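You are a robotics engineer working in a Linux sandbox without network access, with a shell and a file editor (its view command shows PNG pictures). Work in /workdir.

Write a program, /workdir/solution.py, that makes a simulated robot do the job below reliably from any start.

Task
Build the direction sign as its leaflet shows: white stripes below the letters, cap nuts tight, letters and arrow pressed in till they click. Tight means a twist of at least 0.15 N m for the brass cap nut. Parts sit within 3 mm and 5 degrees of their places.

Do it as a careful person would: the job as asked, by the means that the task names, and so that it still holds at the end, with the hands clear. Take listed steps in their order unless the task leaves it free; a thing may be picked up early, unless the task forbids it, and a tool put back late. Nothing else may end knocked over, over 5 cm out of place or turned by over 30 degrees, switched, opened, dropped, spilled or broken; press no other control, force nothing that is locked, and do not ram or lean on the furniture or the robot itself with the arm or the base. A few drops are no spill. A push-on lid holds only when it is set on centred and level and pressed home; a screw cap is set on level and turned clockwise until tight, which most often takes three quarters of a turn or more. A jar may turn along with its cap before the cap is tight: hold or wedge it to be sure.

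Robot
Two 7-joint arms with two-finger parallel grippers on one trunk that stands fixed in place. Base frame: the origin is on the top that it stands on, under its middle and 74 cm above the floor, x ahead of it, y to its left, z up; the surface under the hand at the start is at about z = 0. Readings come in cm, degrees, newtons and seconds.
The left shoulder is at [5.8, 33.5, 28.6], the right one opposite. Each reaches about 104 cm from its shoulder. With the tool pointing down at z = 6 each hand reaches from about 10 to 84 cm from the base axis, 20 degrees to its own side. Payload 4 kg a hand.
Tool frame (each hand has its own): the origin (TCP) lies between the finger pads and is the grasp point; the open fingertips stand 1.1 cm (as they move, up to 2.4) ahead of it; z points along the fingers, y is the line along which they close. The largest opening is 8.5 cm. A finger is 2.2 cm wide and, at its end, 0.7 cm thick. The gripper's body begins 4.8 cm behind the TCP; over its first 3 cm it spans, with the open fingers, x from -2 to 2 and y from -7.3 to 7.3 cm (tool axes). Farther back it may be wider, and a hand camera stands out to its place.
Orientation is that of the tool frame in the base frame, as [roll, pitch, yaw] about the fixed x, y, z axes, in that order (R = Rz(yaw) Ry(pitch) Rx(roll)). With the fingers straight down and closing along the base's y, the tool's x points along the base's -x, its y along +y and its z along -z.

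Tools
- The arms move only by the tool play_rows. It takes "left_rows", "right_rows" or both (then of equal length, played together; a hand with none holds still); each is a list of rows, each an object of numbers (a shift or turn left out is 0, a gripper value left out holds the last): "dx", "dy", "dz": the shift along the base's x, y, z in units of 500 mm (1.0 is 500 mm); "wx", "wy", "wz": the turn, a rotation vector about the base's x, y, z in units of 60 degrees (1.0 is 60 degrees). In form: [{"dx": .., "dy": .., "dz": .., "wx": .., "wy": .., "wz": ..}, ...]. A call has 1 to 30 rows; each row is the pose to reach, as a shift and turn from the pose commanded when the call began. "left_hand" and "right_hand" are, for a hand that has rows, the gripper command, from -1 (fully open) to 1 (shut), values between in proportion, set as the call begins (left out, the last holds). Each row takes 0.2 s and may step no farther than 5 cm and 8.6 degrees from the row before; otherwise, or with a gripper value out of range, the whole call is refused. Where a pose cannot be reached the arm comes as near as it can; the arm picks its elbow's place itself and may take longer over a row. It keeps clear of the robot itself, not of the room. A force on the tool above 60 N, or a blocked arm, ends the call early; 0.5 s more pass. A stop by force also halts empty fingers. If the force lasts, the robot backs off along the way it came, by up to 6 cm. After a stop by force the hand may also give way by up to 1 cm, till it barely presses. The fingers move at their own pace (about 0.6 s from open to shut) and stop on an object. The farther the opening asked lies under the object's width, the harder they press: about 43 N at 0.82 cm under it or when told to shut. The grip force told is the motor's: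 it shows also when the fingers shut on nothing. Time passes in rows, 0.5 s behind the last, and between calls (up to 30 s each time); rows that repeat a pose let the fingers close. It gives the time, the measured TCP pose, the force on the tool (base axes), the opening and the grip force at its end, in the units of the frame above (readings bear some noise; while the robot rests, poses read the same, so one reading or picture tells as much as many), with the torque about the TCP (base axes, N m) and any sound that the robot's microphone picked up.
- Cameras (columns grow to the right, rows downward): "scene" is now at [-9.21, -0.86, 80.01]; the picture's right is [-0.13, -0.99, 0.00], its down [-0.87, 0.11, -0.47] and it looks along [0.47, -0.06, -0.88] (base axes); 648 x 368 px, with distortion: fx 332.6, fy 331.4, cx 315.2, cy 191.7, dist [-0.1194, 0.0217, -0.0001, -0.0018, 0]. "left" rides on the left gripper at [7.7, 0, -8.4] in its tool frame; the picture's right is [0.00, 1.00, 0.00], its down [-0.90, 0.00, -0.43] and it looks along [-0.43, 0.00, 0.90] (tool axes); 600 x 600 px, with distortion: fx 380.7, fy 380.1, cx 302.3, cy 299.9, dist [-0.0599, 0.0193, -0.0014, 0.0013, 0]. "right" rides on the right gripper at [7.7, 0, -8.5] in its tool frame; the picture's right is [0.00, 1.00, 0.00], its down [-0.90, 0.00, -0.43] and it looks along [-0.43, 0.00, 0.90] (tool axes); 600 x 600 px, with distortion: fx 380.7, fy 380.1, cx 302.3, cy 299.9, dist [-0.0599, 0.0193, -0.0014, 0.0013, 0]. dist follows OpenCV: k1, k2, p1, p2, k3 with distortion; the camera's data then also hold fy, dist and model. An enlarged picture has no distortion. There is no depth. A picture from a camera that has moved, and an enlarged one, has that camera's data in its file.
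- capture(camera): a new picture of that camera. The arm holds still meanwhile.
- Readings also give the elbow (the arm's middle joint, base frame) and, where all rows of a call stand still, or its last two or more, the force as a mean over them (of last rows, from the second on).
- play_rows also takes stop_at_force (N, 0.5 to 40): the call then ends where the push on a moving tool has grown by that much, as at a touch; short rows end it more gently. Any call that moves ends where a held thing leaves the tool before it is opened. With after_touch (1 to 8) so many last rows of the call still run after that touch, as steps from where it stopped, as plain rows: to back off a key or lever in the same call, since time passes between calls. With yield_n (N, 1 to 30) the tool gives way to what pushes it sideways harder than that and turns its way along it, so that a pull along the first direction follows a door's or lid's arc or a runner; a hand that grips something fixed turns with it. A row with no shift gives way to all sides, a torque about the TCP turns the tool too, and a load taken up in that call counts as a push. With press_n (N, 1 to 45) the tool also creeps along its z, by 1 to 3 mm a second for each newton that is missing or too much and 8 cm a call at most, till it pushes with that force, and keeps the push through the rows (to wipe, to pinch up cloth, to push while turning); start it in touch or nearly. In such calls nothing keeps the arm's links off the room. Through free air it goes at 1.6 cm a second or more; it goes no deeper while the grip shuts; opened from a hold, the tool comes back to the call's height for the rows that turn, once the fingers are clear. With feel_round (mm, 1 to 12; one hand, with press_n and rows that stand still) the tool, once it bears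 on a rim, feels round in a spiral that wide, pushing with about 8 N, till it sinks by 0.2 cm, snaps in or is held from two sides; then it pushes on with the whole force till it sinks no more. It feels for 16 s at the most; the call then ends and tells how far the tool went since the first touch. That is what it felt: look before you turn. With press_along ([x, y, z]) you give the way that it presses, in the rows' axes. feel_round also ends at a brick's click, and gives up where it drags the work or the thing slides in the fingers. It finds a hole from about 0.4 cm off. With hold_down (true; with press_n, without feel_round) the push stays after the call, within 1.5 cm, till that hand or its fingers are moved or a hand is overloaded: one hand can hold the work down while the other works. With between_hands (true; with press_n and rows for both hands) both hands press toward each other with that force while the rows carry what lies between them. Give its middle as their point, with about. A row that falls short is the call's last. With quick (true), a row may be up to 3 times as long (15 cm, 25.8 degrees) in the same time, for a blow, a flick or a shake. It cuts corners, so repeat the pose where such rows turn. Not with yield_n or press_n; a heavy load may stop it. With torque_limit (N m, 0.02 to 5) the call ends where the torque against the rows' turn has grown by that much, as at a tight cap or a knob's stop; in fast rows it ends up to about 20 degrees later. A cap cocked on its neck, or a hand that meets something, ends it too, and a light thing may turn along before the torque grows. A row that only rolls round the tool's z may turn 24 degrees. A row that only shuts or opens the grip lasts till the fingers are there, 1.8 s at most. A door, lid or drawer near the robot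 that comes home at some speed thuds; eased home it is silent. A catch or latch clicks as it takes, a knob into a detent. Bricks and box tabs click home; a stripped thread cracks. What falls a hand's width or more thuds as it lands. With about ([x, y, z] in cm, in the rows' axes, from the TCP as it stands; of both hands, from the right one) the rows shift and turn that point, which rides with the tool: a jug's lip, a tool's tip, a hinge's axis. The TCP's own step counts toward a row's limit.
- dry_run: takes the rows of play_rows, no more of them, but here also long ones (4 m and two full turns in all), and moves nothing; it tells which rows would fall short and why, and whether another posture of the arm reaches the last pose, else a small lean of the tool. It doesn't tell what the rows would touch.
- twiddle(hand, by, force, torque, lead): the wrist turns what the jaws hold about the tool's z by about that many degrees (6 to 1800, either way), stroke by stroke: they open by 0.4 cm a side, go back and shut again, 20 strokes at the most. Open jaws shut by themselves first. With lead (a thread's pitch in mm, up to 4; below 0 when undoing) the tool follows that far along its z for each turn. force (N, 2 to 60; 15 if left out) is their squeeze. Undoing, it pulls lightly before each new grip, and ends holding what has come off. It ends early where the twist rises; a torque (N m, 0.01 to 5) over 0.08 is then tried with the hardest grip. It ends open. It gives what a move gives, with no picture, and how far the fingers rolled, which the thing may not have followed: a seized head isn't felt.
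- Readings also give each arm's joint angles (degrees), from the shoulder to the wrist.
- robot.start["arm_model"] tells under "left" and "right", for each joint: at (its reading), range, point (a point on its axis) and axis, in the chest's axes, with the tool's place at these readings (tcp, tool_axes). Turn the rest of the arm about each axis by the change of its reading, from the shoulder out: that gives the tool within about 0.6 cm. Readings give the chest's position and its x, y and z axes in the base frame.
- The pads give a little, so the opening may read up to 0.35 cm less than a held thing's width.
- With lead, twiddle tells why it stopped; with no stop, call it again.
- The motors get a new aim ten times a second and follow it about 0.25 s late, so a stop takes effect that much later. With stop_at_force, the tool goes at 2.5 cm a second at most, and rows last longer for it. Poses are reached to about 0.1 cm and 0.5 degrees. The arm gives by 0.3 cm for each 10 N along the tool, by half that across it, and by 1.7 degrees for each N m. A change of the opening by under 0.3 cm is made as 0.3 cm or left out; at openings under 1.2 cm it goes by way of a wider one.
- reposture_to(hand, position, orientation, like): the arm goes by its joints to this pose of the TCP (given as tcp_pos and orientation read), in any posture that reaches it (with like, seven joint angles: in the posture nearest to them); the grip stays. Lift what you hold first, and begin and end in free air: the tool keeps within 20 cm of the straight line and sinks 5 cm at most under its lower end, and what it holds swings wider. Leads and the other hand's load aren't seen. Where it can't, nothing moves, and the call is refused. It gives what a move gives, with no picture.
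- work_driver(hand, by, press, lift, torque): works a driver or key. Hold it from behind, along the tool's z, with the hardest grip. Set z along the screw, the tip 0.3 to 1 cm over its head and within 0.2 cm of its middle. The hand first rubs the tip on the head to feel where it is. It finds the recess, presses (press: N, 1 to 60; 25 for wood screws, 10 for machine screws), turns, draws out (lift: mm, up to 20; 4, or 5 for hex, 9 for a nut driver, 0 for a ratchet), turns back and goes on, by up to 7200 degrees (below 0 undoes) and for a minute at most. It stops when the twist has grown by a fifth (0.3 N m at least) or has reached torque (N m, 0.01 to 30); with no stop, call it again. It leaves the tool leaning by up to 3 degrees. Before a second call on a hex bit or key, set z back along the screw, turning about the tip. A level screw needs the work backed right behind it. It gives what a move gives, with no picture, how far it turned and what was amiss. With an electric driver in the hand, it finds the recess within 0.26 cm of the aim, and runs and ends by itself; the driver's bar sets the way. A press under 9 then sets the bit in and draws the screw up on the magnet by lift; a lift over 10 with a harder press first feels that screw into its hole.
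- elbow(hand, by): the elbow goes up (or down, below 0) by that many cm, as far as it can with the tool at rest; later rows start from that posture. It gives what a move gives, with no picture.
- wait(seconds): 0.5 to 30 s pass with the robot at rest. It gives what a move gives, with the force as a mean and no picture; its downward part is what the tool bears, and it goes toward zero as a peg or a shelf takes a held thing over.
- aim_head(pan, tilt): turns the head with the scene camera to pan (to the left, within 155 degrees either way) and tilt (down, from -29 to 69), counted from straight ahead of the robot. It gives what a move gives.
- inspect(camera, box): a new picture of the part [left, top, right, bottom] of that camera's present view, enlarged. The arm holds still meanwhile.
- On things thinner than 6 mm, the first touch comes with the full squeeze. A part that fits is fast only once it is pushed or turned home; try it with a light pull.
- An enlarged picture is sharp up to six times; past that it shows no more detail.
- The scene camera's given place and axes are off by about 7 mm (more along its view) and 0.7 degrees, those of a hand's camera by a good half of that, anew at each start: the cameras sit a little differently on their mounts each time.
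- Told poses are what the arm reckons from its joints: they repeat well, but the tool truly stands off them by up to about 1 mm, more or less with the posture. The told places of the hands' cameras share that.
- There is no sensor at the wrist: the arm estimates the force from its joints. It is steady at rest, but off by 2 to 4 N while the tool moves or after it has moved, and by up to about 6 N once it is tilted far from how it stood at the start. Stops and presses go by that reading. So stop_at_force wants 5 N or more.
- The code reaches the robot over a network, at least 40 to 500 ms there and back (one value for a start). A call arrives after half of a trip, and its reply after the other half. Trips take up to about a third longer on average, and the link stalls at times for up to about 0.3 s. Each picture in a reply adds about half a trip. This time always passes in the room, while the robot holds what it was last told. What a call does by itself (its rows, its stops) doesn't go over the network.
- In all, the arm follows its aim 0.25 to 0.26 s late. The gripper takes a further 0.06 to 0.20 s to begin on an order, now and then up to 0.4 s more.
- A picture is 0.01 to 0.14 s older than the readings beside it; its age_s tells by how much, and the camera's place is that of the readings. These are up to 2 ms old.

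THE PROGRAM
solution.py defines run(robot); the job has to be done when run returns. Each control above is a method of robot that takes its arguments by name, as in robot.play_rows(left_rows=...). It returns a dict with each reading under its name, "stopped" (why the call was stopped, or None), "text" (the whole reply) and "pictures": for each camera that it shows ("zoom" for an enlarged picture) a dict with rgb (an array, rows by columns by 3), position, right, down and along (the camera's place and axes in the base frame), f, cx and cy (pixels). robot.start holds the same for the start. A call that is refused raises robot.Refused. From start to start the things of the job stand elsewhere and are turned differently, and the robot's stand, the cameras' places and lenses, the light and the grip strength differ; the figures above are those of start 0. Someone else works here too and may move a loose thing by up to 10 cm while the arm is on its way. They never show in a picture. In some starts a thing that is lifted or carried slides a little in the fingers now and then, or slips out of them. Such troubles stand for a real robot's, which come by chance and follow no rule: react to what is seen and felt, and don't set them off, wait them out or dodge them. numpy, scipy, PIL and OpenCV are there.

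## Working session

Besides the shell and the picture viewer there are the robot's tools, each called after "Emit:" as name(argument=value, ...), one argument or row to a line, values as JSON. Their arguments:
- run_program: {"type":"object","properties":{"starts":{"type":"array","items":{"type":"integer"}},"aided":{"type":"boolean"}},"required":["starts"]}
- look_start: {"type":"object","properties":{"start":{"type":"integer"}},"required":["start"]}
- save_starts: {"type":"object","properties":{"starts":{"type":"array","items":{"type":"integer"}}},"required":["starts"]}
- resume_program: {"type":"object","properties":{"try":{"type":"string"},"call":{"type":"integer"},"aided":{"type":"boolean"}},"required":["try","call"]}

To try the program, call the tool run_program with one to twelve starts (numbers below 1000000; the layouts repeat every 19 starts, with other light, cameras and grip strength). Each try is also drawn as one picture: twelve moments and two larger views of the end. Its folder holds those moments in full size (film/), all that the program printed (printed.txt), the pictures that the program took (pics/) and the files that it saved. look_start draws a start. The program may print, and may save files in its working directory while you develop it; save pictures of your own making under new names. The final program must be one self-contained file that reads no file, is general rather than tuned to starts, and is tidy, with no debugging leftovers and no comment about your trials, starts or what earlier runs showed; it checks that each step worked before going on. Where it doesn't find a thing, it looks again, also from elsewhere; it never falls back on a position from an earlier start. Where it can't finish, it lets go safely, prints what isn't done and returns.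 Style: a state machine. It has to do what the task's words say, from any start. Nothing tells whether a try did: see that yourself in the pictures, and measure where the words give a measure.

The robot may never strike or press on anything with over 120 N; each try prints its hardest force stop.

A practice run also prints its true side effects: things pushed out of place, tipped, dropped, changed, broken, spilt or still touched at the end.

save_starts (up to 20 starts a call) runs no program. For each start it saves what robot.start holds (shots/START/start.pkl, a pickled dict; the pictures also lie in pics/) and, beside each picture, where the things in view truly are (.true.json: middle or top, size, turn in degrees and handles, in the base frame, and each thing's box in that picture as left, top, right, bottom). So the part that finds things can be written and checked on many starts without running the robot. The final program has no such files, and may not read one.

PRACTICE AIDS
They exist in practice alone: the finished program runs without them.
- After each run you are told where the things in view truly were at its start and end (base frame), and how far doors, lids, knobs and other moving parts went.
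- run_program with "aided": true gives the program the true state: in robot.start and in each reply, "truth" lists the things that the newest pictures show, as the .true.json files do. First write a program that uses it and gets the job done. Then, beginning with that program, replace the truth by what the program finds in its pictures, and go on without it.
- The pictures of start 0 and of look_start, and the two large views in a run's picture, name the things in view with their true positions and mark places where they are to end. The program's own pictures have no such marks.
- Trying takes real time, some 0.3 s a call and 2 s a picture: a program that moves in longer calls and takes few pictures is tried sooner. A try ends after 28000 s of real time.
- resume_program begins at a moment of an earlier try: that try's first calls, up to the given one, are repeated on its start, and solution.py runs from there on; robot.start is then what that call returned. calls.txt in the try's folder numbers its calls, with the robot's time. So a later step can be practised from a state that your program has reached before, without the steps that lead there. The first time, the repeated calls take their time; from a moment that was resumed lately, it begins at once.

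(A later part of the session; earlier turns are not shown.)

```bash
cd /workdir && cat src/75_watching.py; sed -n 1,250p src/80_job.py
```

```text
# ---------------------------------------------------------------- looking at the work

IN_SEAT = (0.06, 0.06, 0.005, 0.02, 0.02, 0.2)         # the play of a part in its seat


class Watcher:
    """Finds single parts and the sign exactly, with the hand cameras."""

    def __init__(self, eyes):
        self.eyes, self.body, self.bench = eyes, eyes.body, eyes.bench

    def view_from_above(self, point, away, hand, yaw):
        """Brings a camera over a point, that of the given hand if it can; returns the hand."""
        for hand in (hand, HANDS[hand == "left"]):
            if self.eyes.hand_view(hand, point, away, yaw + np.array([0, 30, -30, 60, -60, 90, -90, 135, -135, 180]), (20, 5, 35, -15)):
                return hand
        raise Trouble("no camera gets a view of the place")

    def find_again(self, part, hand, yaw):
        """Looks at a loose part and its neighbours anew; returns the part, or None, and the picture."""
        self.bench.loose = [other for other in self.bench.loose if other is not part]
        slat = part.kind in ROW_ACROSS
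        for away, radius in ((42, 32),) if slat else ((24, 9), (36, 17)):
            hand = self.view_from_above(part.middle, away, hand, yaw)
            picture = self.body.view_of(hand, part.middle, radius)
            if slat:
                self.eyes.set_slat(part.kind, picture, part.middle[:2] - radius, part.middle[:2] + radius)
            else:
                self.eyes.update(picture, part.middle, radius)
            found = [other for other in self.bench.of_kind(part.kind) if np.linalg.norm(other.middle - part.middle) < radius]
            if found:
                again = min(found, key=lambda other: np.linalg.norm(other.middle - part.middle))
                again.failures = part.failures
                return again, picture
        return None, None

    def refine(self, hand, part, frame, earlier):
        """The pose of a loose part from an earlier picture and a new one, or None if it has moved."""
        close = self.body.view_of(hand, part.middle, part.shape.radius + 1.2)
        cover = self.bench.things(part)
        freedom = (0.5, 0.5, 0.2, 1, 1, 0.1) if part.kind in ROUND else (0.5, 0.5, 0.3, 8, 8, 8)
        if part.kind in ROW_ACROSS:
            freedom = (0.5, 0.5, 0.1, 0.3, 0.3, 2)
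        found, _ = fit(part.shape, frame, [earlier, close], freedom, COARSE_TO_FINE[1:], cover)
        shares = [support(part.shape, found, [picture], cover) for picture in (earlier, close)]
        DEBUG("refined", part.kind, apply(found, part.shape.middle), twist_between(frame, found).round(2), np.round(shares, 2))
        DEBUG_PIC("refine", close, [(part.shape, found)], cover)
        return found if min(shares) > 0.3 else None

    def in_hand(self, hand, part, held, picture):
        """How a part lies in the fingers, in the tool frame, or None. It may have slid or swung between them."""
        tool, shape = self.body.tool(hand), part.shape
        pinched = np.abs(held[1, :3]) > 0.7
        freedom = np.r_[np.where(pinched, 0.05, 0.5), np.where(pinched, 6, 0.5)]
        found, share = fit(shape, tool @ held, [picture], freedom, COARSE_TO_FINE[2:])
        if share < 0.8 or distance(found, tool @ held) > 0.05:
            best = merit(shape, found, [picture])
            best += 0.08 * abs(best)
            pivot = shift(z=finger_reach(self.body.opening(hand)) - 0.5)
            for x, z, angle in itertools.product((0, -0.45, 0.45), (0, 0.35, 0.7, -0.35), (0, -12, 12)):
                guess = tool @ shift(x, 0, z) @ pivot @ spin(y=angle) @ inverse(pivot) @ held
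                other = fit(shape, guess, [picture], freedom, COARSE_TO_FINE[1:])
                worth = merit(shape, other[0], [picture])
                if worth > best:
                    (found, share), best = other, worth
        DEBUG("in hand", part.kind, twist_between(tool @ held, found).round(3), round(share, 2), "opening", self.body.opening(hand))
        DEBUG_PIC("hand", picture, [(shape, found)])
        return inverse(tool) @ found if share > 0.5 else None

    def locate_sign(self, pictures, reaches=COARSE_TO_FINE):
        """Fits the plate with what is built on it to the pictures; tells whether they bear that out."""
        bench, sign = self.bench, self.bench.whole_sign()
        cover = [(part.shape, part.frame) for part in bench.fixtures + bench.loose]
        guess = shift(*bench.plate.frame[:2, 3]) @ spin(z=heading(bench.plate.frame))
        frame, share = fit(sign, guess, pictures, LEVEL, reaches, cover)
        firm = firm_support(sign, frame, pictures, cover)
        DEBUG("plate", frame[:3, 3], round(heading(frame), 2), twist_between(bench.plate.frame, frame).round(3), round(share, 2), round(firm, 2))
        DEBUG_PIC("plate", pictures[-1], [(sign, frame)], cover)
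        if firm > 0.35:
            bench.plate.frame = frame
        return firm > 0.35

    def find_sign(self, hand):
        """Finds the sign from above; if it has been moved, from the head first. Returns the hand that looked."""
        for _ in range(2):
            hand = self.view_from_above(self.bench.plate.middle, 34, hand, yaw_of(self.body.tool(hand)))
            picture = self.body.picture(hand)
            if self.locate_sign([picture], (0.8, 0.6, 0.4) + COARSE_TO_FINE):
                return hand, picture
            self.eyes.find_plate()
        raise Trouble("the sign does not look as it should")

    def locate_seat(self, kind, seat, pictures):
        """The pose of a seat, from the stud or the slat that forms it."""
        goal = self.bench.plate.frame @ seat
        if kind in ROW_ACROSS:
            return goal
        name, base = ("stud", shift(*seat[:2, 3])) if kind in ROUND else (LETTERS[kind][0], seats(LETTERS[kind][0])[0])
        cover = [(part.shape, part.frame) for part in self.bench.fitted() if part.kind != name]
        guess = self.bench.plate.frame @ base
        found, share = fit(SHAPES[name], guess, pictures, IN_SEAT, COARSE_TO_FINE[3:], cover)
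        DEBUG("seat", name, twist_between(guess, found).round(3), round(share, 2))
        DEBUG_PIC("seat", pictures[-1], [(SHAPES[name], found)], cover)
        return found @ inverse(guess) @ goal

    def seated(self, hand, kind, seat):
        """How high a part stands above its seat, or None if the hand camera does not show it in place."""
        bench, shape = self.bench, SHAPES[kind]
        frame = bench.plate.frame @ seat
        picture = self.body.view_of(hand, apply(frame, shape.middle), shape.radius + 3)
        sign, cover = bench.whole_sign(), [(shape, frame), (shape, frame @ shift(z=0.5))]
        plate, share = fit(sign, bench.plate.frame, [picture], (0.2, 0.2, 0.005, 0.01, 0.01, 0.2), cover=cover)
        if share > 0.35:
            bench.plate.frame = plate
        frame = bench.plate.frame @ seat
        tilt, cover = 3 if kind in LETTERS else 0.3, [(sign, bench.plate.frame)]
        fits = [fit(shape, frame @ shift(z=height), [picture], (0.03, 0.03, 0.5, tilt, tilt, 0.5), COARSE_TO_FINE[1:], cover)
                for height in (0, 0.3, 0.6)]
        found, share = max(fits, key=lambda way: merit(shape, way[0], [picture], cover))
        off = inverse(frame) @ found
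        DEBUG("seated", kind, twist_between(frame, found).round(3), round(share, 2), bench.plate.frame[:3, 3], round(heading(bench.plate.frame), 2))
        DEBUG_PIC("seated", picture, [(shape, found), (sign, bench.plate.frame)], cover)
        return off[2, 3] if share > 0.5 and in_place(kind, off) else None

    def shows_built(self, picture, part):
        """Whether a picture of the whole sign bears out a part that has been built in."""
        frame = self.bench.plate.frame @ part.frame
        cover = [(other.shape, other.frame) for other in self.bench.fitted() if distance(other.frame, frame) > 0.1]
        found, share = fit(part.shape, frame, [picture], (0.05, 0.05, 0.02, 0.3, 0.3, 0.5), COARSE_TO_FINE[2:], cover)
        DEBUG("review", part.kind, twist_between(frame, found).round(2), round(share, 2))
        return share > 0.5 and distance(found, frame) < 0.25

# ---------------------------------------------------------------- the job

ROLL_STEP, PRESS_FORCE = 22.5, 45
MOST_TROUBLES, SPARE_TRIES = 30, 8


def load_spheres(shape, held):
    """Spheres round a held part, in the tool frame."""
    if shape.radius < 4:
        return np.array([(*apply(held, shape.middle), shape.radius)])
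    return np.array([(*apply(held, (x, y, 0.3)), 2.0) for x in np.linspace(-12.6, 12.6, 10) for y in (-1.5, 1.5)])


class Job:
    """A state machine: each state is a method that returns the next one, or raises Trouble."""

    def __init__(self, robot):
        self.body, self.bench = Body(robot), Bench()
        self.eyes = Eyes(self.body, self.bench)
        self.watcher = Watcher(self.eyes)
        self.hand = HANDS[0]
        self.ready = False
        self.troubles = 0
        self.tries = dict.fromkeys(ORDER, 0)
        self.faults, self.reviewed = [], set()
        self.begin(None)

    def begin(self, part):
        """Forgets all about the last part."""
        self.part = part
        self.transfer = self.first_view = self.axis = None
        self.seat = None            # where the part is going, relative to the plate
        self.held = None            # its pose in the tool frame while the fingers have it
        self.placed = False         # it has been let go at its seat
        self.fast = False           # it has been turned tight or pressed home
        self.misses = self.efforts = self.to_turn = self.body.clicks = 0

    def run(self, state):
        while state:
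            DEBUG_STEP(self, state)
            try:
                state = state()
            except Exception as trouble:
                DEBUG; isinstance(trouble, Trouble) or DEBUG("CRASH", __import__("traceback").format_exc())
                DEBUG("TROUBLE", trouble, self.body.tool(self.hand)[:3, 3].round(1), self.body.opening(self.hand))
                print(f"{state.__name__}: {str(trouble)[:100]}")
                self.troubles += 1
                if self.troubles > MOST_TROUBLES + 4:
                    break
                state = self.recover
        self.report()

    def report(self):
        faults = self.faults + [f"{len(self.bench.free_seats(kind))} {kind} not built in" for kind in self.bench.to_do()]
        print("Not done: " + "; ".join(faults) if faults else "The sign is built.")

    def tool_for(self, height):
        """The tool pose at which the held part is so far above its goal."""
        return shift(z=height) @ self.transfer.goal @ inverse(self.held)

    def height(self):
        return (self.body.tool(self.hand) - self.tool_for(0))[2, 3]

    def plan(self):
        kind, plate = self.part.kind, self.bench.plate.frame
        planner = Planner(self.body, self.bench, self.part, self.eyes.grid[self.eyes.unseen])
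        self.transfer, final = planner.plan([plate @ seat for seat in self.bench.free_seats(kind)], kind == "nut", 0.55 * (kind == "I"))
        self.hand = self.transfer.hand
        self.seat = min(self.bench.free_seats(kind), key=lambda seat: distance(plate @ seat, self.transfer.goal)) if final else None
        DEBUG("plan", kind, self.part.middle.round(1), self.hand, "final" if final else "by way of", self.transfer.goal[:3, 3].round(1), "cost", round(self.transfer.cost, 1), "grasp", self.transfer.grasp.width, self.transfer.grasp.angle, self.transfer.grasp.offset, self.transfer.grasp.depth, round(self.transfer.grasp.quality, 2))

    # ---- finding and taking a part

    def set_up(self):
        self.eyes.set_up()
        self.ready = True
        return self.choose

    def choose(self):
        """Picks the next part in the leaflet's order. A letter that cannot be done is left out."""
        self.begin(None)
        if self.troubles > MOST_TROUBLES:
            return self.finish
        tired = [kind for kind in self.bench.to_do() if self.tries[kind] > SPARE_TRIES + 2 * KIT.get(kind, 1)]
        kind = next((kind for kind in self.bench.to_do() if not (kind in LETTERS and kind in tired)), None)
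        if kind is None or kind in tired:
            return self.review
        self.tries[kind] += 1
        parts = self.eyes.hunt(kind)
        if not parts:
            self.tries[kind] += SPARE_TRIES
            raise Trouble(f"no {kind} was found")
        here = self.body.tool(self.hand)[:3, 3]
        self.begin(min(parts, key=lambda part: (part.failures, np.linalg.norm(part.middle - here))))
        with contextlib.suppress(Trouble):
            self.plan()
        return self.look

    def look(self):
        """Finds the part anew from above and plans its way from where it really lies."""
        yaw = yaw_of(self.transfer.start @ self.transfer.grasp.tool if self.transfer else self.body.tool(self.hand))
        self.part, self.first_view = self.watcher.find_again(self.part, self.hand, yaw)
        if self.part is None:
            return self.choose
        self.seat = self.bench.seat_of(self.part)
        if self.seat is not None:
            self.bench.loose.remove(self.part)
            self.placed = True
            return self.check
        self.plan()
        return self.take

    def take(self):
        body, hand, part, grasp = self.body, self.hand, self.part, self.transfer.grasp
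        tool = self.transfer.start @ grasp.tool
        body.travel(hand, tool @ shift(z=-HOVER), [tool], grasp.width + FINGER_PLAY)
        frame = self.watcher.refine(hand, part, self.transfer.start, self.first_view)
        if frame is None:
            raise Trouble(f"the {part.kind} is not where it was")
        part.frame = self.transfer.start = frame
        depth = grasp.pinch.depths(frame, grasp.angle, lambda points: self.bench.gap(points, part))[grasp.offset]
        grasp = self.transfer.grasp = Grasp(grasp.pinch, grasp.angle, grasp.offset, min(depth, grasp.depth), grasp.flipped)
        tool = frame @ grasp.tool
        body.move(hand, tool @ shift(z=-HOVER), tool @ shift(z=-2.2), step=2)
        if body.line(hand, tool, step=0.5, stop_at_force=10):
            raise Trouble("the fingers touched something")
        body.grip(hand, 0, 1)
        DEBUG("gripped", body.opening(hand), body.reading[hand + "_finger_force"], body.force(hand), twist_between(tool, body.tool(hand)).round(3))
        if not self.holding():
            raise Trouble(f"the fingers missed the {part.kind}")
        self.bench.loose.remove(part)
        self.hold(inverse(grasp.tool))
        body.rise(hand)
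        return self.put_down if self.seat is None else self.aim

    def hold(self, held):
        self.held = held
        self.body.arms[self.hand].load = np.zeros((0, 4)) if held is None else load_spheres(self.part.shape, held)

    def holding(self):
        return abs(self.body.opening(self.hand) - self.transfer.grasp.width + 0.1) < 0.4

    def check_held(self):
        """Finds how the part lies in the fingers; returns the picture."""
        body, hand, part = self.body, self.hand, self.part
        picture = body.view_of(hand, apply(body.tool(hand) @ self.held, part.shape.middle), part.shape.radius + 1.5)
        held = self.watcher.in_hand(hand, part, self.held, picture) if self.holding() else None
        if held is None:
            raise Trouble(f"the {part.kind} is not in the fingers as it should be")
        self.hold(held)
        return self.with_load(picture)

    def with_load(self, picture):
        picture.cover.append((self.part.shape, self.body.tool(self.hand) @ self.held))
        return picture

    def let_go(self):
        """Opens the fingers if they grip something, and backs off along them."""
        body, hand = self.body, self.hand
        if body.reading[hand + "_finger_force"] > 8 and body.opening(hand) > 0.1:
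            body.grip(hand, body.opening(hand) + FINGER_PLAY, 2)
        self.hold(None)
        body.line(hand, body.tool(hand) @ shift(z=-HOVER), step=1.5)

    def set_down(self, tool):
        """Lowers the part to a tool pose, or till it touches, and leaves it there."""
        self.body.line(self.hand, tool, step=0.3, stop_at_force=8)
        self.part.frame = self.body.tool(self.hand) @ self.held
        self.bench.loose.append(self.part)
        self.let_go()
        return self.choose

    def put_down(self):
        """Puts the part on the table, from where it can be taken in a better way."""
        self.body.travel(self.hand, self.tool_for(3), [self.tool_for(0)])
        self.check_held()
        self.body.move(self.hand, self.tool_for(2))
        return self.set_down(self.tool_for(0))

    # ---- building it in

    def overview(self):
        """The pose near the goal from which the camera sees most of the sign past the held part."""
        body, hand, sign = self.body, self.hand, self.bench.whole_sign()
        over = self.tool_for(entry_depth(self.part.kind))
        asides = [(6, side, 4) for side in (-8, 8)] if self.part.kind in ROW_ACROSS else []
        options = []
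        for x, y, z in asides + [(0, 0, 8)]:
            tool = shift(z=z) @ over @ shift(x, y)
            posture, _ = body.reach(hand, [tool, over], TRAVEL_FLOOR)
            if posture is not None:
                view = body.foreseen(hand, tool, posture)
                points = apply(self.bench.plate.frame, sign.edges_seen_from(apply(inverse(self.bench.plate.frame), view.eye))[0])
                options.append((view.shows(points, [(self.part.shape, tool @ self.held)]).sum(), tool))
        return max(options, key=lambda option: option[0], default=(0, shift(z=3) @ over))[1]

    def aim(self):
        """Finds the held part and its seat in the same pictures."""
        body, hand, kind = self.body, self.hand, self.part.kind
        body.travel(hand, self.overview(), [self.tool_for(entry_depth(kind) + 2), self.tool_for(0)])
        self.check_held()
        far = self.with_load(body.picture(hand))
        if not self.watcher.locate_sign([far], (0.6, 0.4) + COARSE_TO_FINE):
            return self.follow_sign
        self.set_goal(self.bench.plate.frame @ self.seat)
        body.move(hand, self.tool_for(entry_depth(kind) + 2))
        body.rest(hand)
        close = self.check_held()
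        near = self.with_load(body.picture(hand))
        if not self.watcher.locate_sign([far, near], COARSE_TO_FINE[2:]):
            return self.follow_sign
        self.set_goal(self.watcher.locate_seat(kind, self.seat, [near, close]))
        return self.insert

    def set_goal(self, seat):
        """Of the ways in which the part fits its seat, it keeps the one that was planned."""
        self.transfer.goal = min(equivalents(self.part.kind, seat), key=lambda frame: np.linalg.norm(twist_between(frame, self.transfer.goal)[3:]))

    def follow_sign(self):
        """The sign is not where it was: finds it again from the head."""
        self.misses += 1
        self.eyes.find_plate()
        if self.misses > 2:
            raise Trouble("the sign does not look as it should")
        self.set_goal(self.bench.plate.frame @ self.seat)
        return self.aim

    def insert(self):
        body, hand, kind = self.body, self.hand, self.part.kind
        entry = entry_depth(kind)
        body.move(hand, self.tool_for(entry + 0.4), step=1)
        body.trim(hand, self.tool_for(entry + 0.4))
        DEBUG("over the seat", twist_between(self.tool_for(entry + 0.4), body.tool(hand)).round(3), body.force(hand))
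        lowest = 0.4 if kind == "I" else 0.15 if kind in LETTERS else 0.0
        stopped = body.line(hand, self.tool_for(lowest), step=0.2, stop_at_force=10)
        DEBUG("inserted", kind, "height", round(self.height(), 3), bool(stopped), body.force(hand), twist_between(self.tool_for(self.height()), body.tool(hand)).round(3))
        if not self.holding():
            raise Trouble(f"the {kind} has left the fingers")
        if self.height() < (entry + 0.15 if kind == "nut" else entry - 0.2):
            return self.start_thread if kind == "nut" else self.release
        self.misses += 1
        if self.misses > 3:
            raise Trouble(f"the {kind} does not go in")
        return self.feel if self.misses > 1 and kind != "nut" else self.aim

    def feel(self):
        """Feels round for the holes with a light push."""
        body, hand, kind = self.body, self.hand, self.part.kind
        body.play(hand, [body.aims[hand]] * 2, press_n=9, feel_round=3, press_along=[0, 0, -1])
```

```bash
cd /workdir && sed -n 251,470p src/80_job.py; cat dev/L dev/V dev/rt.py dev/t.py dev/ed.py dev/rep.py mk.sh
```

```text
        DEBUG("felt", round(self.height(), 3), body.force(hand), twist_between(self.tool_for(self.height()), body.tool(hand)).round(3))
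        if not self.holding() or self.height() > entry_depth(kind) - 0.3:
            return self.aim
        body.line(hand, shift(z=-max(self.height() - 0.4, 0)) @ body.tool(hand), step=0.2, stop_at_force=10)
        return self.release

    def release(self):
        self.placed = True
        self.let_go()
        return self.check

    def check(self):
        """Looks whether the part is in its seat, and has it made fast if it still has to be."""
        kind, seat = self.part.kind, self.bench.plate.frame @ self.seat
        near = distance(self.body.tool(self.hand), seat) < 12
        height = self.watcher.seated(self.hand, kind, self.seat) if near else None
        if height is None:
            self.hand, _ = self.watcher.find_sign(self.hand)
            seat = self.bench.plate.frame @ self.seat
            self.hand = self.watcher.view_from_above(seat[:3, 3], 20, self.hand, yaw_of(self.body.tool(self.hand)))
            height = self.watcher.seated(self.hand, kind, self.seat)
        if height is None:
            self.part.frame, self.placed = seat, False
            self.watcher.find_again(self.part, self.hand, yaw_of(self.body.tool(self.hand)))
            raise Trouble(f"the {kind} is not in its seat")
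        if kind in LETTERS:
            self.fast = self.efforts > 0 and height < 0.1 and (self.body.clicks > 0 or self.efforts > 2)
        if (kind in LETTERS or kind == "nut") and not self.fast:
            self.efforts += 1
            if self.efforts <= 3:
                return self.press if kind in LETTERS else self.return_to_nut
            if not (kind in LETTERS and self.body.clicks):
                self.faults.append(f"the {kind} is in place but not fast")
        self.bench.built.append(Part(kind, self.seat))
        return self.choose

    # ---- nuts

    def start_thread(self):
        """Turns the nut on its stud with a light push, until it can be let go."""
        body, hand = self.body, self.hand
        tool = body.tool(hand)
        about = pose(apply(tool, self.held[:3, 3]))
        self.placed = True
        self.hold(None)
        if body.line(hand, *(shift(z=-0.15) @ about @ spin(z=-angle) @ inverse(about) @ tool for angle in np.linspace(0, FIRST_STROKE, 18))):
            raise Trouble("the hand was stopped at the nut")
        self.axis, self.to_turn = about[:3, 3], 360 * NUT_TURNS - FIRST_STROKE
        return self.tighten

    def return_to_nut(self):
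        """Brings a hand back round a nut that is on its stud."""
        body, options = self.body, []
        self.axis = apply(self.bench.plate.frame, self.seat[:3, 3])
        for hand, yaw in itertools.product(HANDS, range(0, 360, 30)):
            tool = self.at_nut(yaw)
            _, cost = body.reach(hand, [shift(z=HOVER) @ tool] + [tool @ spin(z=angle) for angle in (0, 45, 90, 135)])
            options.append((cost + (hand != self.hand), hand, tool))
        _, self.hand, tool = min(options, key=lambda option: option[0])
        body.travel(self.hand, shift(z=HOVER) @ tool, [tool], NUT_WIDTH + FINGER_PLAY)
        height = self.watcher.seated(self.hand, "nut", self.seat)
        self.axis = apply(self.bench.plate.frame, self.seat[:3, 3])
        if height is None or body.line(self.hand, self.at_nut(yaw_of(tool)), step=0.5, stop_at_force=10):
            raise Trouble("the fingers do not get round the nut")
        self.to_turn = 360 * max(height / NUT_PITCH, 1)
        return self.tighten

    def at_nut(self, yaw):
        """The tool pose for turning the nut."""
        level = (self.bench.plate.frame @ self.seat)[2, 3] + 0.3 + finger_reach(NUT_WIDTH)
        return pointing_down((*self.axis[:2], level), yaw)

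    def roll_room(self, tool, way):
        """The angles through which the hand can roll from a pose where it stands, one for each row."""
        arm = self.body.arms[self.hand]
        posture, angles = self.body.posture(self.hand), []
        for angle in way * ROLL_STEP * np.arange(1, 12):
            wrist = max(abs(posture[6]), 130)
            (posture,), (reached,) = arm.settle(posture, tool @ spin(z=angle))
            if (not reached or arm.limit_room(posture) < 4 or abs(posture[6]) > wrist
                    or self.body.clearance(self.hand, posture, None, False)[0] < 0.3):
                break
            angles.append(angle)
        return angles

    def roll(self, way, most=360):
        """Rolls the hand about the nut's axis, clockwise with the thread's lead or back; returns by how much."""
        body, hand = self.body, self.hand
        tool = self.at_nut(yaw_of(body.aims[hand]))
        angles = self.roll_room(tool, way)[:math.ceil(most / ROLL_STEP)]
        rolled = [tool @ spin(z=angle) @ shift(z=max(angle, 0) / 360 * NUT_PITCH) for angle in angles]
        if body.play(hand, subdivide(body.aims[hand], [tool]) + rolled):
            raise Trouble("the hand was stopped at the nut")
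        DEBUG("roll", way * len(angles) * ROLL_STEP, body.posture(hand).round(), (body.tool(hand) - tool)[:3, 3].round(2), body.force(hand), body.reading[hand + "_ft_torque"][2], level=2)
        return len(angles) * ROLL_STEP

    def tighten(self):
        """Turns the nut with the hardest grip until a further full turn no longer lowers it."""
        body, hand = self.body, self.hand
        wanted, before = self.to_turn, math.inf
        body.grip(hand, NUT_WIDTH + FINGER_PLAY, 1)
        self.roll(-1)
        for _ in range(6):
            while wanted > 0:
                if abs(body.grip(hand, 0, 1) - NUT_WIDTH) > 0.4:
                    raise Trouble("the nut is not between the fingers")
                turned = self.roll(1, max(wanted, 2 * ROLL_STEP))
                if turned < 2 * ROLL_STEP:
                    raise Trouble("there is no room to turn the nut")
                wanted -= turned
                body.grip(hand, NUT_WIDTH + FINGER_PLAY, 1)
                self.roll(-1)
            height = self.watcher.seated(hand, "nut", self.seat)
            if height is None:
                raise Trouble("the nut is not on its stud")
            if before - height < NUT_PITCH / 2 and height < 0.25:
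                self.fast = True
                return self.release
            wanted, before = 360, height
        raise Trouble("the nut does not come tight")

    # ---- letters

    def press(self):
        """Presses a letter home with the shut fingertips, between its pins."""
        body, pins = self.body, np.array(LETTERS[self.part.kind][2])
        frame = self.bench.plate.frame @ self.seat
        top = apply(frame, (*pins.mean(axis=0), LETTER_THICKNESS)) + finger_reach(0) * UP
        line = heading(frame) + math.degrees(math.atan2(*(pins[1] - pins[0])[::-1]))
        solid = self.part.shape.prisms[0].across(pins.mean(axis=0)) < 0.1       # else the fingertips have to span the hollow
        yaws = [yaw_of(body.tool(self.hand))] * bool(solid) + [line, line + 180]
        options = []
        for hand, yaw in itertools.product(HANDS, yaws):
            tool = pointing_down(top, yaw)
            _, cost = body.reach(hand, [shift(z=2) @ tool, shift(z=-2) @ tool])
            away = np.linalg.norm(twist_between(body.tool(hand), tool)[3:]) / 60 + 3 * (hand != self.hand)
            options.append((cost + away, hand, tool))
        _, hand, tool = min(options, key=lambda option: option[0])
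        self.hand = hand
        body.travel(hand, shift(z=2) @ tool, [tool], 0)
        body.trim(hand, shift(z=2) @ tool, 0.1)
        body.line(hand, tool, step=0.3, stop_at_force=8)
        DEBUG("touch", (body.tool(hand) - tool)[:3, 3].round(3), body.force(hand))
        if (body.tool(hand) - tool)[2, 3] > 0.6:
            raise Trouble("something lies over the letter")
        body.play(hand, [body.aims[hand]] * 12, press_n=PRESS_FORCE)
        if not body.clicks and self.efforts > 1:
            body.line(hand, shift(z=-0.3) @ body.aims[hand], step=0.05)
        DEBUG("pressed", (body.tool(hand) - tool)[:3, 3].round(3), body.force(hand), body.clicks)
        body.move(hand, shift(z=1) @ tool, step=1)
        body.move(hand, shift(z=HOVER - 1) @ tool, opening=5)
        return self.check

    # ---- when a step has not worked, and the end

    def recover(self):
        """Gets the hand clear, and goes on from what is known."""
        body, hand, part = self.body, self.hand, self.part
        if self.held is not None:
            body.grip(hand, 0, 2)
            if self.holding():
                return self.put_back
            self.hold(None)
            part.frame = shift(*body.tool(hand)[:2, 3])
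            self.placed = self.seat is not None and distance(part.frame, self.bench.plate.frame @ self.seat) < 6
            body.rise(hand)
            if not self.placed:
                self.watcher.find_again(part, hand, yaw_of(body.tool(hand)))
        elif body.raised(hand, body.tool(hand))[2, 3] > body.tool(hand)[2, 3] + 0.1:
            self.let_go()
        if self.troubles > MOST_TROUBLES:
            return self.finish
        if part is not None:
            part.failures += 1
        return self.check if self.placed else self.choose if self.ready else self.set_up

    def put_back(self):
        """Returns the part to where it was taken from; if that has failed, sets it down on the spot."""
        self.efforts += 1
        self.part.failures += 1
        if self.efforts > 2:
            return self.set_down(shift(z=-apply(self.body.tool(self.hand) @ self.held, self.part.shape.corners)[:, 2].min()) @ self.body.tool(self.hand))
        tool = self.transfer.start @ self.transfer.grasp.tool
        self.body.travel(self.hand, self.body.raised(self.hand, tool), [tool])
        return self.set_down(tool)

    def review(self):
        """Looks over the whole sign; a nut or letter that does not show in its place is checked from close by."""
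        if self.bench.built:
            self.hand, picture = self.watcher.find_sign(self.hand)
            for part in self.bench.built:
                key = part.frame.tobytes()
                if part.kind in (*LETTERS, "nut") and key not in self.reviewed and not self.watcher.shows_built(picture, part):
                    self.reviewed.add(key)
                    self.bench.built.remove(part)
                    self.begin(part)
                    self.seat, self.placed, self.fast, self.efforts, self.body.clicks = part.frame, True, True, 1, 1
                    return self.check
        return self.finish

    def finish(self):
        for hand in HANDS:
            self.body.park(hand)
        return None


def run(robot):
    DEBUG; robot = DebugRobot(robot)
    DEBUG; return DEBUG_RUN(robot, None if DEBUG_RESUME else Job(robot))
    job = Job(robot)
    job.run(job.set_up)
#!/bin/bash
# L run from to [pattern]
awk -v a=$2 -v b=$3 '{ if (match($0,/^\[[0-9]+/)) c=substr($0,2,RLENGTH-1)+0; else if ($0 ~ /^  +\[/) next; if (c>=a && c<=b) print }' /workdir/runs/$1/log.txt | grep -E "${4:-.}" | sed 's/  */ /g' | cut -c1-${W:-170}
#!/usr/bin/env python3
# V run name... : montage of debug pictures
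import sys,cv2,numpy as np,glob,os
sys.path.insert(0,'/workdir/dev'); from mont import mont
ims,ls=[],[]; run=None
for a in sys.argv[1:]:
    if 'start' in a: run=a; continue
    for f in sorted(glob.glob(f'/workdir/runs/{run}/d{a.zfill(4) if a.isdigit() else a}*.jpg')): ims.append(cv2.imread(f)[:,:,::-1]); ls.append(run[4:]+' '+os.path.basename(f)[1:-4])
mont(ims,'/workdir/view/a.png',cols=int(os.environ.get('C',min(3,len(ims)))),size=int(os.environ.get('S',500)),labels=ls)
from t import *
import sol, glob, os
class Run:
    def __init__(s,name):
        s.dir='/workdir/runs/'+name
        s.calls=[l.split() for l in open(s.dir+'/calls.txt')]
        pc=[int(c[0]) for c in s.calls if c[-1] in('capture','inspect')]
        fs=[f for f in sorted(glob.glob(s.dir+'/pics/*.png'),key=lambda f:int(os.path.basename(f).split('_')[0])) if not os.path.basename(f).startswith('000')]
        s.replies={}
        if os.path.exists(s.dir+'/replies.pkl'):
            with open(s.dir+'/replies.pkl','rb') as f:
                while True:
                    try: c,n,k,r=pickle.load(f); s.replies[c]=(n,k,r)
                    except EOFError: break
            pc=[c for c,(n,k,r) in s.replies.items() if n in('capture','inspect')]
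            fs=fs[-len(pc):]
        s.files=dict(zip(pc,fs))
        s.states=sorted(int(os.path.basename(f)[1:5]) for f in glob.glob(s.dir+'/s*.pkz'))
    def job(s,call):
        c=max(x for x in s.states if x<=call)
        job,name,_=debug_load(f'{s.dir}/s{c:04d}.pkz',Replay(s,c)); job.state=name; job.call=c
        return job
    def data(s,call):
        f=s.files[call]
        if s.replies: d=dict(next(iter(s.replies[call][2]['pictures'].values())))
        else: d=json.load(open(f[:-4]+'.json'))
        d['rgb']=cv2.imread(f)[:,:,::-1]; return d
    def reading(s,call):
        return next(s.replies[c][2] for c in range(call,0,-1) if 'clock' in s.replies.get(c,(0,0,{}))[2] and 'left_tcp_pos' in s.replies[c][2])
    def pic(s,job,call,cam=None):
        b=job.body
        if s.replies: cam=s.replies[call][1]['camera']; b.reading=s.reading(call)
        return b.covered(Picture(b.cameras[cam],s.data(call)))
class Replay:
    class Refused(Exception): pass
    def __init__(s,run,call): s.run,s.at=run,call
    def __getattr__(s,name):
        def g(**k):
            s.at+=1; n,k0,r=s.run.replies[s.at]; assert n==name,(s.at,n,name); sol.DEBUG_STATE['calls']=s.at
            if n in('capture','inspect'): r=dict(r,pictures={next(iter(r['pictures'])):s.run.data(s.at)})
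            return r
        return g
from sol import *
from mont import mont
import pickle,time,json
np.set_printoptions(precision=3,suppress=True,linewidth=170)
def draw(pic,items,cover=()):
    im=pic.rgb.copy()
    for sh,T in items:
        e=Edges(pic,sh,T,0.03,cover); s=e.match(T)[2]
        for (u,v),w in zip(e.pixels,s): cv2.circle(im,(int(u*16),int(v*16)),24,(0,200,0) if w>.5 else (255,0,0),-1,cv2.LINE_AA,4)
    return im
def cams(start,cal=True):
    C={n:Camera(n,start) for n in ('scene','left','right')}
    if cal:
        C['right'].correction=twisted(np.eye(4),np.array([-0.087,-0.009,0.735,-0.636,-0.145,-0.537])); C['left'].correction=twisted(np.eye(4),np.array([0.036,0.083,0.194,-0.177,0.09,0.239]))
    return C
def fmt(T): return f"{T[:3,3]} yaw {heading(T):.1f} tilt {angle_between(T[:3,2],UP):.1f}"
def rect(pic,T,x0,x1,y0,y1,scale=120,grid=0.5,z=0,outl=()):
    "picture resampled on plane z of frame T; x right, y up"
    xs=np.arange(x0,x1,1/scale); ys=np.arange(y1,y0,-1/scale)
    P=np.stack([*np.meshgrid(xs,ys),np.full((len(ys),len(xs)),z)],-1)
    im=pic.sample(pic.project(apply(T,P))).clip(0,255).astype(np.uint8).copy()
    ov=im.copy()
    for g in np.arange(math.ceil(x0/grid)*grid,x1,grid):
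        u=int(round((g-x0)*scale)); cv2.line(ov,(u,0),(u,len(ys)),(255,0,255) if abs(g-round(g))<1e-6 else (0,200,255),1)
        if abs(g-round(g))<1e-6: cv2.putText(im,f"{g:g}",(u+2,12),0,.45,(255,0,0),1);cv2.putText(ov,f"{g:g}",(u+2,12),0,.45,(255,0,0),1)
    for g in np.arange(math.ceil(y0/grid)*grid,y1,grid):
        v=int(round((y1-g)*scale)); cv2.line(ov,(0,v),(len(xs),v),(255,0,255) if abs(g-round(g))<1e-6 else (0,200,255),1)
        if abs(g-round(g))<1e-6: cv2.putText(im,f"{g:g}",(2,v-2),0,.45,(255,0,0),1);cv2.putText(ov,f"{g:g}",(2,v-2),0,.45,(255,0,0),1)
    im=cv2.addWeighted(im,.7,ov,.3,0)
    for o in outl:
        cv2.polylines(im,[np.round(np.c_[(o[:,0]-x0)*scale,(y1-o[:,1])*scale]*16).astype(np.int32)],True,(255,0,0),1,cv2.LINE_AA,4)
    return im
def save(im,out='../view/a.png'): cv2.imwrite(out,im[:,:,::-1])
class FakeRobot:
    Refused=Exception
    def __init__(s,start): s.start=start
def lines(pic,items,k=1):
    im=cv2.resize(pic.rgb,None,fx=k,fy=k,interpolation=cv2.INTER_CUBIC) if k!=1 else pic.rgb.copy()
    for sh,T in items:
        l,_=sh.edges_seen_from(apply(inverse(T),pic.eye))
        for u,v in (pic.project(apply(T,l))+.5)*k-.5:
            if abs(u)<1e4 and abs(v)<1e4: cv2.circle(im,(int(u*16),int(v*16)),12,(255,0,0),-1,cv2.LINE_AA,4)
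    return im
def footprint(picture,room):
    g=np.stack([*np.meshgrid(*[np.arange(l,h,1.5) for l,h in zip(*room.table)])],-1).reshape(-1,2); g=np.c_[g,np.ones(len(g))]
    g=g[picture.inside(picture.project(g))]
    return (g[:,:2].min(0)-1.5,g[:,:2].max(0)+1.5) if len(g)>10 else None
def sub(path, old, new, count=1):
    path='/workdir/src/'+path; s=open(path).read(); assert old in s, (path, old); open(path,'w').write(s.replace(old,new,count))
def between(path, a, b, new):
    "replace from a up to (not including) b"
    path='/workdir/src/'+path; s=open(path).read(); i=s.index(a); j=s.index(b,i+1) if b else len(s); open(path,'w').write(s[:i]+new+s[j:])
import sys,pickle
name=sys.argv[1]; a,b=int(sys.argv[2]),int(sys.argv[3])
with open(f'/workdir/runs/{name}/replies.pkl','rb') as f:
    while True:
        try: c,n,k,r=pickle.load(f)
        except EOFError: break
        if a<=c<=b:
            h='left' if ('left_rows' in k or k.get('hand')=='left' or k.get('camera')=='left') else 'right'
            kk={x:(len(y) if x.endswith('rows') else y) for x,y in k.items()}
            if 'clock' in r and h+'_tcp_pos' in r: print(c,n,kk,r['clock'],r[h+'_tcp_pos'],r[h+'_orientation'],'F',r[h+'_force'],'w',r[h+'_gripper_width'],r[h+'_joint angles'] if len(sys.argv)>4 else '',[ (t['name'][-8:],t.get('centre')) for t in r.get('truth',[]) if len(sys.argv)>4 and sys.argv[4] in t['name']])
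            else: print(c,n,kk)
#!/bin/bash
# ./mk.sh [exp.py]: debug build; ./mk.sh -f: final build without the DEBUG lines
cd /workdir
if [ "$1" = -f ]; then cat src/[1-9]*.py | grep -v '^ *DEBUG' > solution.py
else cat src/[1-9]*.py src/00_debug.py > solution.py; cp solution.py dev/sol.py; for f in "$@"; do cat "$f" >> solution.py; done; fi
python3 -m py_compile solution.py && wc -l solution.py
```

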